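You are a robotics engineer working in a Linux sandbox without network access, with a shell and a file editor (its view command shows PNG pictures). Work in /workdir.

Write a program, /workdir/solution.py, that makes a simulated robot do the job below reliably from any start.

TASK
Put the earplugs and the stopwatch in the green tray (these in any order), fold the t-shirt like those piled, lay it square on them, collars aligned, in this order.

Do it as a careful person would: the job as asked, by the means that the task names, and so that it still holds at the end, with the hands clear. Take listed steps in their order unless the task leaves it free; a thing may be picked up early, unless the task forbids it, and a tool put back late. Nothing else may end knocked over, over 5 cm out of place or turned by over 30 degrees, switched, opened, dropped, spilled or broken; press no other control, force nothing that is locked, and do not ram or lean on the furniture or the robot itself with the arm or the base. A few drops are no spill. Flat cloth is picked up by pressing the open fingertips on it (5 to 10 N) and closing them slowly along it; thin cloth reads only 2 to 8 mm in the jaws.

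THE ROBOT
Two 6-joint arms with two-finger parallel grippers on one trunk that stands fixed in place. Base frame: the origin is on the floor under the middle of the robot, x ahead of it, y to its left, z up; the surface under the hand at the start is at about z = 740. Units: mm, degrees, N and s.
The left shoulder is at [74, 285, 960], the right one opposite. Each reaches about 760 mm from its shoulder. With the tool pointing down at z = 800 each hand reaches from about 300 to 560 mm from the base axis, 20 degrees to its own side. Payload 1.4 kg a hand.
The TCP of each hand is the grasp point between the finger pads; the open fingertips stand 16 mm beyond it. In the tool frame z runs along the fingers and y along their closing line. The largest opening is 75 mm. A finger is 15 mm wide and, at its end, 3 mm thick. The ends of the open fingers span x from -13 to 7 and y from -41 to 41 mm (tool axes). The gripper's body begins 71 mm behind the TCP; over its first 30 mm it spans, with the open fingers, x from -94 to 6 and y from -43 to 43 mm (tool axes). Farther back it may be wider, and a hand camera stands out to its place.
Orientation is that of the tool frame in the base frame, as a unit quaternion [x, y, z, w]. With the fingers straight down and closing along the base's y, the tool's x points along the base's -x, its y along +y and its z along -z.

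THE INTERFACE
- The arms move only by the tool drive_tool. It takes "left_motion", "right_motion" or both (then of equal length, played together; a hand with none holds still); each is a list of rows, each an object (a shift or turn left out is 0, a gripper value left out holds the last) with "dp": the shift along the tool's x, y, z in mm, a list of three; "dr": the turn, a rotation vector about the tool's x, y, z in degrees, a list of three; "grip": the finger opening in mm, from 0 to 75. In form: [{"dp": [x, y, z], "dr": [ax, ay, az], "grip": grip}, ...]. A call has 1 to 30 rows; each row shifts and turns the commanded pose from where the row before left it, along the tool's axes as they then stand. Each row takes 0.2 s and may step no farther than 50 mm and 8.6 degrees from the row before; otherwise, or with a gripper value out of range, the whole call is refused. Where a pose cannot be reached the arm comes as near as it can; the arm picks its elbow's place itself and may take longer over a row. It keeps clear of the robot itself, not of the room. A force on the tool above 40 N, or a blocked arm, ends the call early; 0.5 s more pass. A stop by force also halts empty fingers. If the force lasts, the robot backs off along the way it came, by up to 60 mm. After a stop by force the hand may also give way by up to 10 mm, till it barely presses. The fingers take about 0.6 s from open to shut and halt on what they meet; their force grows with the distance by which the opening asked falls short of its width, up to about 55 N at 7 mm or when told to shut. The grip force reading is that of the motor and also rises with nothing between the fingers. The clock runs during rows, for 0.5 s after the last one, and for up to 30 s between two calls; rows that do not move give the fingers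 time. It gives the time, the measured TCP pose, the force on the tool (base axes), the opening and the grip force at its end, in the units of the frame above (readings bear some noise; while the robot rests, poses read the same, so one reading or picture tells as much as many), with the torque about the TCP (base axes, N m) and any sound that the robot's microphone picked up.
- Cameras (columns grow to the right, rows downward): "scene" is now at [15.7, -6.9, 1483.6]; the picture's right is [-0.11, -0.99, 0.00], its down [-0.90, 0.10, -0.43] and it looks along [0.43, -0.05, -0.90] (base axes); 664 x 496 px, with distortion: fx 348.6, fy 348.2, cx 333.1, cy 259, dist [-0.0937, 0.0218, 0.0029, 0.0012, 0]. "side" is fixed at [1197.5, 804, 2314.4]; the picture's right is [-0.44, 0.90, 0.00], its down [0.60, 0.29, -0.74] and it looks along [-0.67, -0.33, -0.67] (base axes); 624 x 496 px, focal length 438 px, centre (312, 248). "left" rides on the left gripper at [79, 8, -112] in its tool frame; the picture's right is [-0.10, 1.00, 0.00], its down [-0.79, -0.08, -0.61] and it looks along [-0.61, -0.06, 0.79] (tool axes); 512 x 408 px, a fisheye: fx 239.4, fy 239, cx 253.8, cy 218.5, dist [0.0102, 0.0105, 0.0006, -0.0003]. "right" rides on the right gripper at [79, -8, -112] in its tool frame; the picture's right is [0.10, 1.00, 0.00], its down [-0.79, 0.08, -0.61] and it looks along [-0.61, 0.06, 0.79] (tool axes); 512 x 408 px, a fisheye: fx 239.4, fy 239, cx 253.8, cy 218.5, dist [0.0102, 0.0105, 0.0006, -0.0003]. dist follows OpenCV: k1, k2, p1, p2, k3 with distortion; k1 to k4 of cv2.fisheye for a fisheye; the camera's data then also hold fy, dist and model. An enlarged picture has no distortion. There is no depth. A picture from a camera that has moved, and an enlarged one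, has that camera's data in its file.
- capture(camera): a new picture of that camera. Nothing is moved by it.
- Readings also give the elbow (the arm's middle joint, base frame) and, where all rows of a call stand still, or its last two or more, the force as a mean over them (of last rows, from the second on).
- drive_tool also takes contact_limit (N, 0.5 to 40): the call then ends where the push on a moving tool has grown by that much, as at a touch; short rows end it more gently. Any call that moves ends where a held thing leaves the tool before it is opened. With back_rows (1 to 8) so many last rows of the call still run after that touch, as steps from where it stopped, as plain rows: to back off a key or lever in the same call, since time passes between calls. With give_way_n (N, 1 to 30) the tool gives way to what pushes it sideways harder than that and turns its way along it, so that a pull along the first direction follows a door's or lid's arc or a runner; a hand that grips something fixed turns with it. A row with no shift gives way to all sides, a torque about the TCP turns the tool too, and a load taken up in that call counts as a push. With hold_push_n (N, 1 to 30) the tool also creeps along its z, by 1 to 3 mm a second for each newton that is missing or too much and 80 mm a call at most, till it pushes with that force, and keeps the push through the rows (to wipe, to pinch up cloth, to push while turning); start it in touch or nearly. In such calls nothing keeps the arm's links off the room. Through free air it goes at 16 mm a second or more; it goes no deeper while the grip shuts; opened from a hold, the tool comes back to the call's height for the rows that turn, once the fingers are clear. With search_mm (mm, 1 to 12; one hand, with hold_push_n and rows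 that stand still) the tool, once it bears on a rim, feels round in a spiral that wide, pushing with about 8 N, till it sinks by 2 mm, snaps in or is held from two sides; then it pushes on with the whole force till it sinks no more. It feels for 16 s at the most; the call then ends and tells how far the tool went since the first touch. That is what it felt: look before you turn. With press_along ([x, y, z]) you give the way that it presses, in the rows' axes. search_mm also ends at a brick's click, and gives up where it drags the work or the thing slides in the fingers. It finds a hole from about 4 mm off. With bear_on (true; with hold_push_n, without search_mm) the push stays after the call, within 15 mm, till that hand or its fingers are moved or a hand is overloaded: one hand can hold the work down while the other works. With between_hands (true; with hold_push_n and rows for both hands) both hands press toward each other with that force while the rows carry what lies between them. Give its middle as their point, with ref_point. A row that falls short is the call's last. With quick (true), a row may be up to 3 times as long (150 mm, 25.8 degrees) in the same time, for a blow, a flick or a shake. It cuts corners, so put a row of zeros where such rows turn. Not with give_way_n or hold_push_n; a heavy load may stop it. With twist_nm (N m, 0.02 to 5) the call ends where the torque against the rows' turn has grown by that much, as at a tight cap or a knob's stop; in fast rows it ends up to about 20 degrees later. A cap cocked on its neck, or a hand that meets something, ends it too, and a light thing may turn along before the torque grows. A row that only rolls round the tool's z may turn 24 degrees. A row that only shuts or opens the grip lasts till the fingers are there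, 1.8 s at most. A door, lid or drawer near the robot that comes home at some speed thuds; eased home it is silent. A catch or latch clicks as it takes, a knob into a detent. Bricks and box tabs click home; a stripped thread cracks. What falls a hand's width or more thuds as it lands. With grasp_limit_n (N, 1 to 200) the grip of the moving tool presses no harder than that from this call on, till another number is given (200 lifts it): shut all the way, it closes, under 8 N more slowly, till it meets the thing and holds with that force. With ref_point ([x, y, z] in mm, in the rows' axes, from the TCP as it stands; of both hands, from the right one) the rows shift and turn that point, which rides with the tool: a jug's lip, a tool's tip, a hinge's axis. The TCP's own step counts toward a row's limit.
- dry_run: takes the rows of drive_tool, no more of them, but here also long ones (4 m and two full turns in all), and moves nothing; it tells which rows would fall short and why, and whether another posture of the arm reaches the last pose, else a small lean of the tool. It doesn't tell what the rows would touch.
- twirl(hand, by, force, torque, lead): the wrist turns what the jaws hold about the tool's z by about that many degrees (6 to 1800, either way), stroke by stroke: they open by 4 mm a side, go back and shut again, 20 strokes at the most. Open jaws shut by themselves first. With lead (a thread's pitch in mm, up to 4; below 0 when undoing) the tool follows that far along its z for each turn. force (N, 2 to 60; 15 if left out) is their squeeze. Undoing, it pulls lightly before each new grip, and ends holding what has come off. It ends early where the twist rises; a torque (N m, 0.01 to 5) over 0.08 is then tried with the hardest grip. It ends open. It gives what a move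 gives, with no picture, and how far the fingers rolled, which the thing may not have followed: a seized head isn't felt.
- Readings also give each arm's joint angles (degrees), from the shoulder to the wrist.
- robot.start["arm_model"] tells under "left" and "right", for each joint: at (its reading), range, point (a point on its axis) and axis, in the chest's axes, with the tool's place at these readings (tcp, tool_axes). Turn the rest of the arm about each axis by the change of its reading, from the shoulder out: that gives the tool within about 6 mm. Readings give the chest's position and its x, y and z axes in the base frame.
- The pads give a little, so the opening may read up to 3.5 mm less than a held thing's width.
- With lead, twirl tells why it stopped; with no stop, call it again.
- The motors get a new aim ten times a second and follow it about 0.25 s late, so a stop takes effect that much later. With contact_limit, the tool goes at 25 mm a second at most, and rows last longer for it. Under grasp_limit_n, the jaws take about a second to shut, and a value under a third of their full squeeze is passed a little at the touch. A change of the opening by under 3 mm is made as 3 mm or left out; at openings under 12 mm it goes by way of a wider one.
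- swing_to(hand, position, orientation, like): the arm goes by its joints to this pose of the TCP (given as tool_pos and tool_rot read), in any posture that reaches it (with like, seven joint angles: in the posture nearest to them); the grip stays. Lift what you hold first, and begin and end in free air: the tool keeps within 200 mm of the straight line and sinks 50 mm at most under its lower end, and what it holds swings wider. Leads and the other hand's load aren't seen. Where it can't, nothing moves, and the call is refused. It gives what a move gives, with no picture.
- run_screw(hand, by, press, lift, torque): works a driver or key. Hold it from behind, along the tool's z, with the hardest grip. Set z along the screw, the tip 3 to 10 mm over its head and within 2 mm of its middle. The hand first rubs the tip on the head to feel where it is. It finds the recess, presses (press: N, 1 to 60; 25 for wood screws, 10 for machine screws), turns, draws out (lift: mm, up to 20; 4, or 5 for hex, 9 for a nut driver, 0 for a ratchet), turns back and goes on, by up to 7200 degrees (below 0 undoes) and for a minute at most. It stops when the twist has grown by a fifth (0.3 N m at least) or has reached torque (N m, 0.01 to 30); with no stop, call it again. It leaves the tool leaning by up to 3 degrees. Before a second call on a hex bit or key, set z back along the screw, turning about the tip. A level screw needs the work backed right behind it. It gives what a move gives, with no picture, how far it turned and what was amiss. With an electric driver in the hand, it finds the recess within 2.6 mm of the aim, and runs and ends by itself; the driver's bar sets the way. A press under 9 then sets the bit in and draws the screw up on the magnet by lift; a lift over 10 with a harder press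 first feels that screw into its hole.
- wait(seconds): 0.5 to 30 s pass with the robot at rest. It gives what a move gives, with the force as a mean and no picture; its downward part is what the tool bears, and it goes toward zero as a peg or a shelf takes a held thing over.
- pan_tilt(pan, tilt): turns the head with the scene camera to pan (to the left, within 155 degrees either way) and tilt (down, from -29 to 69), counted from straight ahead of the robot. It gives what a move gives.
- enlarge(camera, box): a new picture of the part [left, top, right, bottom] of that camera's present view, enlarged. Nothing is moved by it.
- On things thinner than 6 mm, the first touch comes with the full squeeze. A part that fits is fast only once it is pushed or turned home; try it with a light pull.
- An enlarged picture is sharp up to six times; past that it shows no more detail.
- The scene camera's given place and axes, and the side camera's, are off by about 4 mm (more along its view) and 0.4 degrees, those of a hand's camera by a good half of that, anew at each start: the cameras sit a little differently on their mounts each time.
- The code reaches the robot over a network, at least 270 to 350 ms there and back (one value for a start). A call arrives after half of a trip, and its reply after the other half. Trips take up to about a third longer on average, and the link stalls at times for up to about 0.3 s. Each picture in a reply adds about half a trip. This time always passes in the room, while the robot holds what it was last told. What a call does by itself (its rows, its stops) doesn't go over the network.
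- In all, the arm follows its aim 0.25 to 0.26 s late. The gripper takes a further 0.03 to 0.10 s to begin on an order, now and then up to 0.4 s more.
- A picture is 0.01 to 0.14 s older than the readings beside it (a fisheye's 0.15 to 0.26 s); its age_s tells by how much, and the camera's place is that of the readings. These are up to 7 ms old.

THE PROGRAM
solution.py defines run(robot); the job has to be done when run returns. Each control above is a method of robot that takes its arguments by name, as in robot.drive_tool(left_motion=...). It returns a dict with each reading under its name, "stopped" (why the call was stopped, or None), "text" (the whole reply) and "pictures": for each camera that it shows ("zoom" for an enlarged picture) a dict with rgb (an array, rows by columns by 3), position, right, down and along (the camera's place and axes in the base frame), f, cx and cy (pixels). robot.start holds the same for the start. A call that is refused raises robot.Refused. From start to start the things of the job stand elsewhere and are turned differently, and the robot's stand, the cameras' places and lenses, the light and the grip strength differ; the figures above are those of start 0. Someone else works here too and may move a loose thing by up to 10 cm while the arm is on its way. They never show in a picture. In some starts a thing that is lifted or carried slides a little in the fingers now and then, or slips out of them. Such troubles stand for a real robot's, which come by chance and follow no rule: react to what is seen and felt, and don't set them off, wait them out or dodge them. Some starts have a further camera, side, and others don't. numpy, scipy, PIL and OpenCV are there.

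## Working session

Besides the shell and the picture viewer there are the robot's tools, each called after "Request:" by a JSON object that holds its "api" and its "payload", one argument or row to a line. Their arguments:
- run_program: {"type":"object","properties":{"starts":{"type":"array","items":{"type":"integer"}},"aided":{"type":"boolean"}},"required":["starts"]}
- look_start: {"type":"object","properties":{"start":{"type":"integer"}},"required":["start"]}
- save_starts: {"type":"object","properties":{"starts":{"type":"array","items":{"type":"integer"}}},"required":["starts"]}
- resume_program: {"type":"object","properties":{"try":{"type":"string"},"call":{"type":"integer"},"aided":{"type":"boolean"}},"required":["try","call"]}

Start 0 reads:
time_s: 0.0
left_tool_pos: [271.8, 30.7, 952.2]
left_tool_rot: [0.007, 1.0, -0.002, 0.006]
left_force: [0.0, 0.7, 0.2]
left_torque: [-0.02, -0.01, 0.01]
left_finger_gap: 75.0
left_grasp_force: 0.1
left_joint angles: [46.7, 21.6, 0.0, 84.9, 72.8, 90.3, 45.9]
left_elbow: [140.9, 215.1, 1205.0]
right_tool_pos: [311.3, -242.9, 1022.8]
right_tool_rot: [-0.004, 1.0, 0.006, 0.001]
right_force: [0.0, -0.2, -0.9]
right_torque: [0.01, 0.02, -0.01]
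right_finger_gap: 75.0
right_grasp_force: 0.0
right_joint angles: [10.6, 6.8, 0.0, 87.7, 85.3, 89.4, 10.3]
right_elbow: [110.1, -290.8, 1221.9]
chest position: [0.1, -0.0, 960.2]
chest axes: [[1.0, 0.0, 0.0], [0.0, 1.0, 0.0], [0.0, 0.0, 1.0]]
head pan, tilt: [-6.4, 64.3]
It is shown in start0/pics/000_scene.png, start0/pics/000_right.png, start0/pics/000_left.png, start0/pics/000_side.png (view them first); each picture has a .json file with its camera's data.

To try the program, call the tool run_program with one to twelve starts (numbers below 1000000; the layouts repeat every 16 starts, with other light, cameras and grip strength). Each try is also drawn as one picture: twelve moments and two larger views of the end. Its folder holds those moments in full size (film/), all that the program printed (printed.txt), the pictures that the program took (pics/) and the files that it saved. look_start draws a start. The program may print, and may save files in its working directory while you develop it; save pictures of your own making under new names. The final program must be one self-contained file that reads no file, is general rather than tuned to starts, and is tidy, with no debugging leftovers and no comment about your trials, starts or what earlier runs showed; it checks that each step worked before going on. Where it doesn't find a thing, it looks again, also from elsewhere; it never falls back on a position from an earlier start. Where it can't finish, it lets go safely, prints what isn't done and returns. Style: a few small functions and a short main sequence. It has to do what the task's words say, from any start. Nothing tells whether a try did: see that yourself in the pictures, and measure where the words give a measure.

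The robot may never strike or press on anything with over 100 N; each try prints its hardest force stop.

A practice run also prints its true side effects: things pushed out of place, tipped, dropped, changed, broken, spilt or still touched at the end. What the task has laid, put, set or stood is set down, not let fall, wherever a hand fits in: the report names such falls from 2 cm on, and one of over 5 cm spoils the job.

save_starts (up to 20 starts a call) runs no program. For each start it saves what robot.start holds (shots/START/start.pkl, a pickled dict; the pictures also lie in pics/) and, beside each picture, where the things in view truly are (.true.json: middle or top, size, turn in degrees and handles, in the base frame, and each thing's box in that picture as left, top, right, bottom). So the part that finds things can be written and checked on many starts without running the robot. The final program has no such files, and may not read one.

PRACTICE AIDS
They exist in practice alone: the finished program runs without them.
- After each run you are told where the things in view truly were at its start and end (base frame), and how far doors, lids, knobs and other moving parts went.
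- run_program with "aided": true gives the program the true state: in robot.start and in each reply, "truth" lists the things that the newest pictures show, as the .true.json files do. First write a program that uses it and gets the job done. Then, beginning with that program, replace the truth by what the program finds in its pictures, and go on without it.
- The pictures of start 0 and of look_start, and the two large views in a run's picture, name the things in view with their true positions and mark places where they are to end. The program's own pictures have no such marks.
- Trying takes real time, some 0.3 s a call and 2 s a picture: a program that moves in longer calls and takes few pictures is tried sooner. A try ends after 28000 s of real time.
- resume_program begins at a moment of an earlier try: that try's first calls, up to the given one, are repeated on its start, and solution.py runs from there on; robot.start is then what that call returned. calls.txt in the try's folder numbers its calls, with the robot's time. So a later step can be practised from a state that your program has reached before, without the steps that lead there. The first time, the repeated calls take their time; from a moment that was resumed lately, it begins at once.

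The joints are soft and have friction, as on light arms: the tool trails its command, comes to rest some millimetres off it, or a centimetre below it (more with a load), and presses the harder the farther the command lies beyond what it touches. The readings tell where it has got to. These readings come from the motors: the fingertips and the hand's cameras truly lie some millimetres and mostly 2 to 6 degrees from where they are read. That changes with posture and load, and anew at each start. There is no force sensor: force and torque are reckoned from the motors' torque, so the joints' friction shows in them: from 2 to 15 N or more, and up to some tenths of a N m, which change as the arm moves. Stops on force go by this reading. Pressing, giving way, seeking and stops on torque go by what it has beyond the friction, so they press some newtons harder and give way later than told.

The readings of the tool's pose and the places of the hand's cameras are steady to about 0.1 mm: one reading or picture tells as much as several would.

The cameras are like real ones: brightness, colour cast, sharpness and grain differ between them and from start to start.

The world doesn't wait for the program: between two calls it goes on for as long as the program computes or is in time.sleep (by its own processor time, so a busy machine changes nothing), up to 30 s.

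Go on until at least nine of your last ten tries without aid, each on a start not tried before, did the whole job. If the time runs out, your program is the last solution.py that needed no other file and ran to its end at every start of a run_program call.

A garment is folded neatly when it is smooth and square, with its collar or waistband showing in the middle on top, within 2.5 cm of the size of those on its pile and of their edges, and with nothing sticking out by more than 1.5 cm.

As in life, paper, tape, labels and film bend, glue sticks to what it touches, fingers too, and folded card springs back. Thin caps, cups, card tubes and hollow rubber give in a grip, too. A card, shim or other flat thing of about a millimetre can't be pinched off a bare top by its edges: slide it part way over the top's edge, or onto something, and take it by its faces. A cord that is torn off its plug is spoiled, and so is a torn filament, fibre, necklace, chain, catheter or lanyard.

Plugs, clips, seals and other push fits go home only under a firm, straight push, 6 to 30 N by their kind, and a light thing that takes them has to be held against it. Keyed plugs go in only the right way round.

```bash
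cd /workdir; ls -laR . | head -50; nproc; free -g; python3 -c "import cv2, numpy, scipy; print(cv2.__version__, numpy.__version__, scipy.__version__)"; python3 --version; pip list 2>/dev/null
```

```text
.:
total 16
drwxr-xr-x  4 agent agent 4096 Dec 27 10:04 .
drwxr-xr-x 22 root  root  4096 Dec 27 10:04 ..
drwxr-xr-x  2 agent agent 4096 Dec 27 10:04 pics
drwxr-xr-x  3 agent agent 4096 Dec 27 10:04 start0

./pics:
total 8
drwxr-xr-x 2 agent agent 4096 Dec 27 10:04 .
drwxr-xr-x 4 agent agent 4096 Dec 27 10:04 ..

./start0:
total 12
drwxr-xr-x 3 agent agent 4096 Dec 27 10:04 .
drwxr-xr-x 4 agent agent 4096 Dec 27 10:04 ..
drwxr-xr-x 2 agent agent 4096 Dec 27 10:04 pics

./start0/pics:
total 1376
drwxr-xr-x 2 agent agent   4096 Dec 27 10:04 .
drwxr-xr-x 3 agent agent   4096 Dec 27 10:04 ..
-rw-r--r-- 1 agent agent    271 Jan  1  1970 000_left.json
-rw-r--r-- 1 agent agent 274403 Jan  1  1970 000_left.png
-rw-r--r-- 1 agent agent    273 Jan  1  1970 000_right.json
-rw-r--r-- 1 agent agent 264834 Jan  1  1970 000_right.png
-rw-r--r-- 1 agent agent    273 Jan  1  1970 000_scene.json
-rw-r--r-- 1 agent agent 447859 Jan  1  1970 000_scene.png
-rw-r--r-- 1 agent agent    196 Jan  1  1970 000_side.json
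-rw-r--r-- 1 agent agent 390162 Jan  1  1970 000_side.png
2
               total        used        free      shared  buff/cache   available
Mem:               3           0           3           0           0           3
Swap:              0           0           0
4.12.0 2.3.5 1.16.1
Python 3.13.15
```

View /workdir/start0/pics/000_scene.png

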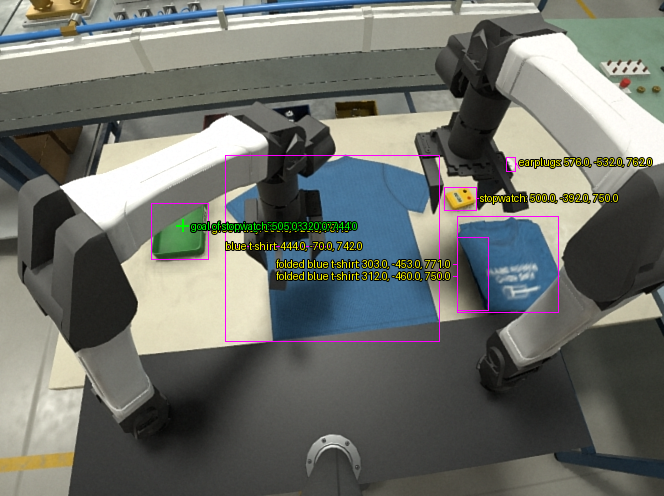

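View /workdir/start0/pics/000_side.png

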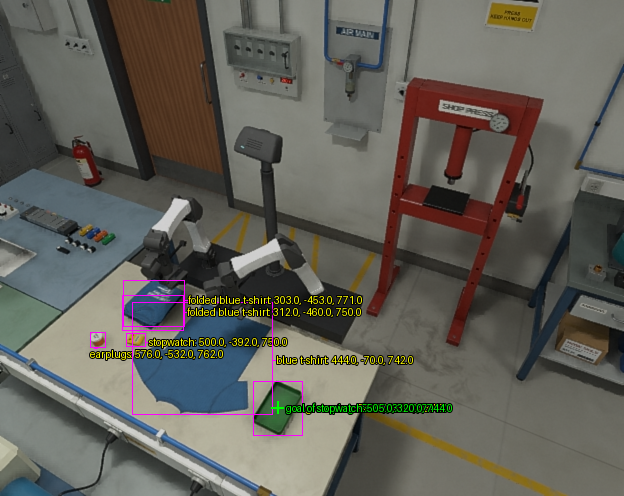

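View /workdir/start0/pics/000_left.png

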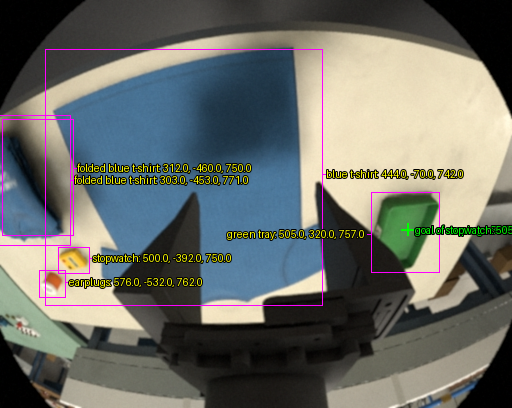

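View /workdir/start0/pics/000_right.png

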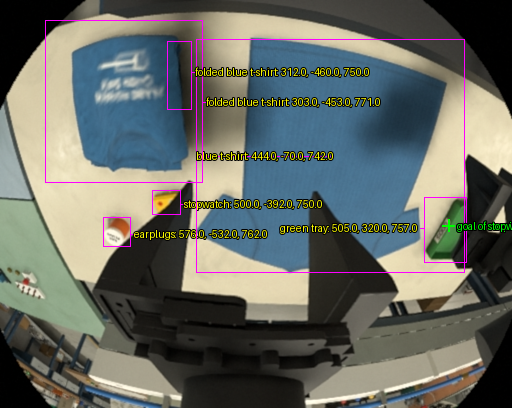

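Request:
{"api": "save_starts", "payload": {
  "starts": [0,1,2,3,4,5,6,7,8,9,10,11,12,13,14,15]
}}

```text
shots/0: start.pkl, pics/000_scene.true.json, pics/000_right.true.json, pics/000_left.true.json, pics/000_side.true.json
shots/1: start.pkl, pics/000_scene.true.json, pics/000_right.true.json, pics/000_left.true.json, pics/000_side.true.json
shots/2: start.pkl, pics/000_scene.true.json, pics/000_right.true.json, pics/000_left.true.json, pics/000_side.true.json
shots/3: start.pkl, pics/000_scene.true.json, pics/000_right.true.json, pics/000_left.true.json, pics/000_side.true.json
shots/4: start.pkl, pics/000_scene.true.json, pics/000_right.true.json, pics/000_left.true.json, pics/000_side.true.json
shots/5: start.pkl, pics/000_scene.true.json, pics/000_right.true.json, pics/000_left.true.json, pics/000_side.true.json
shots/6: start.pkl, pics/000_scene.true.json, pics/000_right.true.json, pics/000_left.true.json, pics/000_side.true.json
shots/7: start.pkl, pics/000_scene.true.json, pics/000_right.true.json, pics/000_left.true.json, pics/000_side.true.json
shots/8: start.pkl, pics/000_scene.true.json, pics/000_right.true.json, pics/000_left.true.json, pics/000_side.true.json
shots/9: start.pkl, pics/000_scene.true.json, pics/000_right.true.json, pics/000_left.true.json, pics/000_side.true.json
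shots/10: start.pkl, pics/000_scene.true.json, pics/000_right.true.json, pics/000_left.true.json, pics/000_side.true.json
shots/11: start.pkl, pics/000_scene.true.json, pics/000_right.true.json, pics/000_left.true.json, pics/000_side.true.json
shots/12: start.pkl, pics/000_scene.true.json, pics/000_right.true.json, pics/000_left.true.json, pics/000_side.true.json
shots/13: start.pkl, pics/000_scene.true.json, pics/000_right.true.json, pics/000_left.true.json, pics/000_side.true.json
shots/14: start.pkl, pics/000_scene.true.json, pics/000_right.true.json, pics/000_left.true.json, pics/000_side.true.json
shots/15: start.pkl, pics/000_scene.true.json, pics/000_right.true.json, pics/000_left.true.json, pics/000_side.true.json
```

```bash
cd /workdir; cat start0/pics/*.json; ls -R shots | head -40
```

```text
{"position": [191.5, 39.7, 1062.5], "right": [0.1115, 0.9938, -0.0024], "down": [0.7782, -0.0859, 0.6221], "along": [0.618, -0.0712, -0.783], "f": 239.4, "cx": 253.8, "cy": 218.5, "fy": 239.0, "dist": [0.0102, 0.0105, 0.0006, -0.0003], "model": "fisheye", "age_s": 0.159}{"position": [232.0, -252.2, 1133.0], "right": [-0.1041, 0.9945, 0.0119], "down": [0.7854, 0.0749, 0.6143], "along": [0.6101, 0.0733, -0.7889], "f": 239.4, "cx": 253.8, "cy": 218.5, "fy": 239.0, "dist": [0.0102, 0.0105, 0.0006, -0.0003], "model": "fisheye", "age_s": 0.218}{"position": [15.7, -6.9, 1483.6], "right": [-0.1114, -0.9938, 0.0], "down": [-0.8958, 0.1004, -0.4331], "along": [0.4304, -0.0483, -0.9014], "f": 348.6, "cx": 333.1, "cy": 259.0, "fy": 348.2, "dist": [-0.0937, 0.0218, 0.0029, 0.0012, 0], "model": "radial", "age_s": 0.018}{"position": [1197.5, 804.0, 2314.4], "right": [-0.4389, 0.8985, 0.0], "down": [0.6017, 0.2939, -0.7427], "along": [-0.6673, -0.326, -0.6697], "f": 437.9, "cx": 312.0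, "cy": 248.0, "age_s": 0.065}shots:
0
1
10
11
12
13
14
15
2
3
4
5
6
7
8
9

shots/0:
pics
start.pkl

shots/0/pics:
000_left.json
000_left.png
000_left.true.json
000_right.json
000_right.png
000_right.true.json
000_scene.json
000_scene.png
000_scene.true.json
000_side.json
000_side.png
000_side.true.json

shots/1:
pics
start.pkl
```

```bash
cd /workdir; cat shots/0/pics/000_scene.true.json; echo; cat shots/0/pics/000_right.true.json; python3 -c "
import pickle
d=pickle.load(open('shots/0/start.pkl','rb'))
for k,v in d.items():
    if k=='pictures':
        for c,p in v.items(): print(c,{a:(b if a!='rgb' else b.shape) for a,b in p.items()})
    else: print(k,repr(v))
"
```

```text
{"time_s": 0.0, "things": [{"name": "earplugs", "centre": [576.0, -532.0, 762.0], "size": [49.0, 49.0, 44.0], "yaw": -110.0, "tilt": 0, "foot_top_z": [740.0, 784.0], "box": [506, 157, 515, 171]}, {"name": "odds tray", "top": [505.0, 320.0, 744.0], "size": [174.0, 114.0], "yaw": 0.0}, {"name": "stopwatch", "centre": [500.0, -392.0, 750.0], "size": [50.0, 66.0, 20.0], "yaw": 13.0, "tilt": 0, "foot_top_z": [740.0, 760.0], "box": [444, 187, 476, 210]}, {"name": "blue t-shirt", "centre": [444.0, -70.0, 742.0], "corners": [[561.0, 209.0, 743.0], [178.0, 103.0, 742.0], [191.0, -261.0, 742.0], [580.0, -340.0, 743.0]], "top_z": 747.0, "own_corners": [[191.0, -261.0, 742.0], [178.0, 103.0, 742.0], [561.0, 209.0, 743.0], [580.0, -340.0, 743.0]], "lies_open": 1.0, "neck": [668.0, -62.0, 742.0], "box": [225, 155, 439, 341]}, {"name": "folded blue t-shirt", "centre": [303.0, -453.0, 771.0], "size": [215.0, 244.0, 21.0], "yaw": -89.0, "tilt": 0, "foot_top_z": [761.0, 781.0], "box": [457, 216, 558, 312]}, {"name": "folded blue t-shirt", "centre": [312.0, -460.0, 750.0], "size": [215.0, 244.0, 21.0], "yaw": -91.0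, "tilt": 0, "foot_top_z": [738.0, 762.0], "box": [457, 237, 488, 310]}, {"name": "green tray", "centre": [505.0, 320.0, 757.0], "size": [180.0, 120.0, 35.0], "yaw": 0.0, "tilt": 0, "foot_top_z": [740.0, 775.0], "box": [151, 203, 208, 259]}]}
{"time_s": 0.0, "things": [{"name": "earplugs", "centre": [576.0, -532.0, 762.0], "size": [49.0, 49.0, 44.0], "yaw": -110.0, "tilt": 0, "foot_top_z": [740.0, 784.0], "box": [103, 217, 130, 246]}, {"name": "odds tray", "top": [505.0, 320.0, 744.0], "size": [174.0, 114.0], "yaw": 0.0}, {"name": "stopwatch", "centre": [500.0, -392.0, 750.0], "size": [50.0, 66.0, 20.0], "yaw": 13.0, "tilt": 0, "foot_top_z": [740.0, 760.0], "box": [152, 190, 180, 214]}, {"name": "blue t-shirt", "centre": [444.0, -70.0, 742.0], "corners": [[561.0, 209.0, 743.0], [178.0, 103.0, 742.0], [191.0, -261.0, 742.0], [580.0, -340.0, 743.0]], "top_z": 747.0, "own_corners": [[191.0, -261.0, 742.0], [178.0, 103.0, 742.0], [561.0, 209.0, 743.0], [580.0, -340.0, 743.0]], "lies_open": 1.0, "neck": [668.0, -62.0, 742.0], "box": [196, 39, 464, 272]}, {"name": "folded blue t-shirt", "centre": [303.0, -453.0, 771.0], "size": [215.0, 244.0, 21.0], "yaw": -89.0, "tilt": 0, "foot_top_z": [761.0, 781.0], "box": [45, 20, 202, 182]}, {"name": "folded blue t-shirt", "centre": [312.0, -460.0, 750.0], "size": [215.0, 244.0, 21.0], "yaw": -91.0, "tilt": 0, "foot_top_z": [738.0, 762.0], "box": [167, 41, 191, 109]}, {"name": "green tray", "centre": [505.0, 320.0, 757.0], "size": [180.0, 120.0, 35.0], "yaw": 0.0, "tilt": 0, "foot_top_z": [740.0, 775.0], "box": [424, 197, 466, 262]}]}stopped None
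text 'time_s: 0.0\nleft_tool_pos: [271.8, 30.7, 952.2]\nleft_tool_rot: [0.007, 1.0, -0.002, 0.006]\nleft_force: [0.0, 0.7, 0.2]\nleft_torque: [-0.02, -0.01, 0.01]\nleft_finger_gap: 75.0\nleft_grasp_force: 0.1\nleft_joint angles: [46.7, 21.6, 0.0, 84.9, 72.8, 90.3, 45.9]\nleft_elbow: [140.9, 215.1, 1205.0]\nright_tool_pos: [311.3, -242.9, 1022.8]\nright_tool_rot: [-0.004, 1.0, 0.006, 0.001]\nright_force: [0.0, -0.2, -0.9]\nright_torque: [0.01, 0.02, -0.01]\nright_finger_gap: 75.0\nright_grasp_force: 0.0\nright_joint angles: [10.6, 6.8, 0.0, 87.7, 85.3, 89.4, 10.3]\nright_elbow: [110.1, -290.8, 1221.9]\nchest position: [0.1, -0.0, 960.2]\nchest axes: [[1.0, 0.0, 0.0], [0.0, 1.0, 0.0], [0.0, 0.0, 1.0]]\nhead pan, tilt: [-6.4, 64.3]'
time_s 0.0
left_tool_pos [271.8, 30.7, 952.2]
left_tool_rot [0.007, 1.0, -0.002, 0.006]
left_force [0.0, 0.7, 0.2]
left_torque [-0.02, -0.01, 0.01]
left_finger_gap 75.0
left_grasp_force 0.1
left_joint angles [46.7, 21.6, 0.0, 84.9, 72.8, 90.3, 45.9]
left_elbow [140.9, 215.1, 1205.0]
right_tool_pos [311.3, -242.9, 1022.8]
right_tool_rot [-0.004, 1.0, 0.006, 0.001]
right_force [0.0, -0.2, -0.9]
right_torque [0.01, 0.02, -0.01]
right_finger_gap 75.0
right_grasp_force 0.0
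right_joint angles [10.6, 6.8, 0.0, 87.7, 85.3, 89.4, 10.3]
right_elbow [110.1, -290.8, 1221.9]
chest position [0.1, -0.0, 960.2]
chest axes [[1.0, 0.0, 0.0], [0.0, 1.0, 0.0], [0.0, 0.0, 1.0]]
head pan, tilt [-6.4, 64.3]
scene {'position': array([  15.7,   -6.9, 1483.6]), 'right': array([-0.1114, -0.9938,  0.    ]), 'down': array([-0.8958,  0.1004, -0.4331]), 'along': array([ 0.4304, -0.0483, -0.9014]), 'f': 348.6, 'cx': 333.1, 'cy': 259.0, 'fy': 348.2, 'dist': array([-0.0937,  0.0218,  0.0029,  0.0012,  0.    ]), 'model': 'radial', 'age_s': 0.018, 'rgb': (496, 664, 3)}
right {'position': array([ 232. , -252.2, 1133. ]), 'right': array([-0.1041,  0.9945,  0.0119]), 'down': array([0.7854, 0.0749, 0.6143]), 'along': array([ 0.6101,  0.0733, -0.7889]), 'f': 239.4, 'cx': 253.8, 'cy': 218.5, 'fy': 239.0, 'dist': array([ 0.0102,  0.0105,  0.0006, -0.0003]), 'model': 'fisheye', 'age_s': 0.218, 'rgb': (408, 512, 3)}
left {'position': array([ 191.5,   39.7, 1062.5]), 'right': array([ 0.1115,  0.9938, -0.0024]), 'down': array([ 0.7782, -0.0859,  0.6221]), 'along': array([ 0.618 , -0.0712, -0.783 ]), 'f': 239.4, 'cx': 253.8, 'cy': 218.5, 'fy': 239.0, 'dist': array([ 0.0102,  0.0105,  0.0006, -0.0003]), 'model': 'fisheye', 'age_s': 0.159, 'rgb': (408, 512, 3)}
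side {'position': array([1197.5,  804. , 2314.4]), 'right': array([-0.4389,  0.8985,  0.    ]), 'down': array([ 0.6017,  0.2939, -0.7427]), 'along': array([-0.6673, -0.326 , -0.6697]), 'f': 437.9, 'cx': 312.0, 'cy': 248.0, 'age_s': 0.065, 'rgb': (496, 624, 3)}
arm_model {'left': {'at': [46.68, 21.65, 0.0, 84.93, 72.77, 90.31, 45.88], 'range': [[-148.0, 173.0], [-88.0, 118.0], [0.0, 0.0], [2.0, 175.0], [-88.0, 88.0], [2.0, 178.0], [-118.0, 118.0]], 'point': [[60.0, 300.0, -40.9], [73.7, 285.4, 0.0], [73.7, 285.4, 0.0], [140.5, 214.6, 245.4], [313.4, 31.3, 233.0], [341.0, 1.9, 159.4], [314.4, 30.5, 123.7]], 'axis': [[0.0, 0.0, -1.0], [0.7276, 0.6861, 0.0], [0.0, 0.0, 0.0], [0.7276, 0.6861, 0.0], [0.7276, 0.6861, 0.0], [0.686, -0.7275, 0.0113], [-0.0118, 0.0045, 0.9999]], 'slides': [False, False, False, False, False, False, False], 'tcp': [271.9, 30.6, -7.8], 'tool_axes': [[-0.9998, 0.014, -0.0118], [0.014, 0.9999, -0.0043], [0.0118, -0.0045, -0.9999]]}, 'right': {'at': [10.64, 6.77, 0.0, 87.71, 85.33, 89.36, 10.26], 'range': [[-148.0, 173.0], [-88.0, 118.0], [0.0, 0.0], [2.0, 175.0], [-88.0, 88.0], [2.0, 178.0], [-118.0, 118.0]], 'point': [[60.0, -300.0, -40.9], [79.7, -296.3, 0.0], [79.7, -296.3, 0.0], [110.2, -290.5, 262.2], [354.9, -244.6, 302.8], [394.0, -237.3, 228.9], [355.2, -244.1, 193.5]], 'axis': [[0.0, 0.0, 1.0], [-0.1847, 0.9828, 0.0], [0.0, 0.0, 0.0], [-0.1847, 0.9828, 0.0], [-0.1847, 0.9828, 0.0], [-0.9828, -0.1847, -0.0032], [0.001, 0.0116, -0.9999]], 'slides': [False, False, False, False, False, False, False], 'tcp': [311.3, -242.9, 62.5], 'tool_axes': [[-1.0, -0.0067, -0.0011], [-0.0067, 0.9999, 0.0116], [0.001, 0.0116, -0.9999]]}}
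```

```bash
cd /workdir; mkdir -p dev view; python3 -c "
import cv2, numpy as np
for g in range(4):
    ims=[cv2.imread(f'shots/{i}/pics/000_scene.png') for i in range(4*g,4*g+4)]
    print([i.shape for i in ims])
    ims=[cv2.resize(i,(830,620)) for i in ims]
    cv2.imwrite(f'view/scenes{g}.png',np.vstack([np.hstack(ims[:2]),np.hstack(ims[2:])]))
"
```

```text
[(496, 664, 3), (496, 664, 3), (496, 664, 3), (496, 664, 3)]
[(496, 664, 3), (496, 664, 3), (496, 664, 3), (496, 664, 3)]
[(496, 664, 3), (496, 664, 3), (496, 664, 3), (496, 664, 3)]
[(496, 664, 3), (496, 664, 3), (496, 664, 3), (496, 664, 3)]
```

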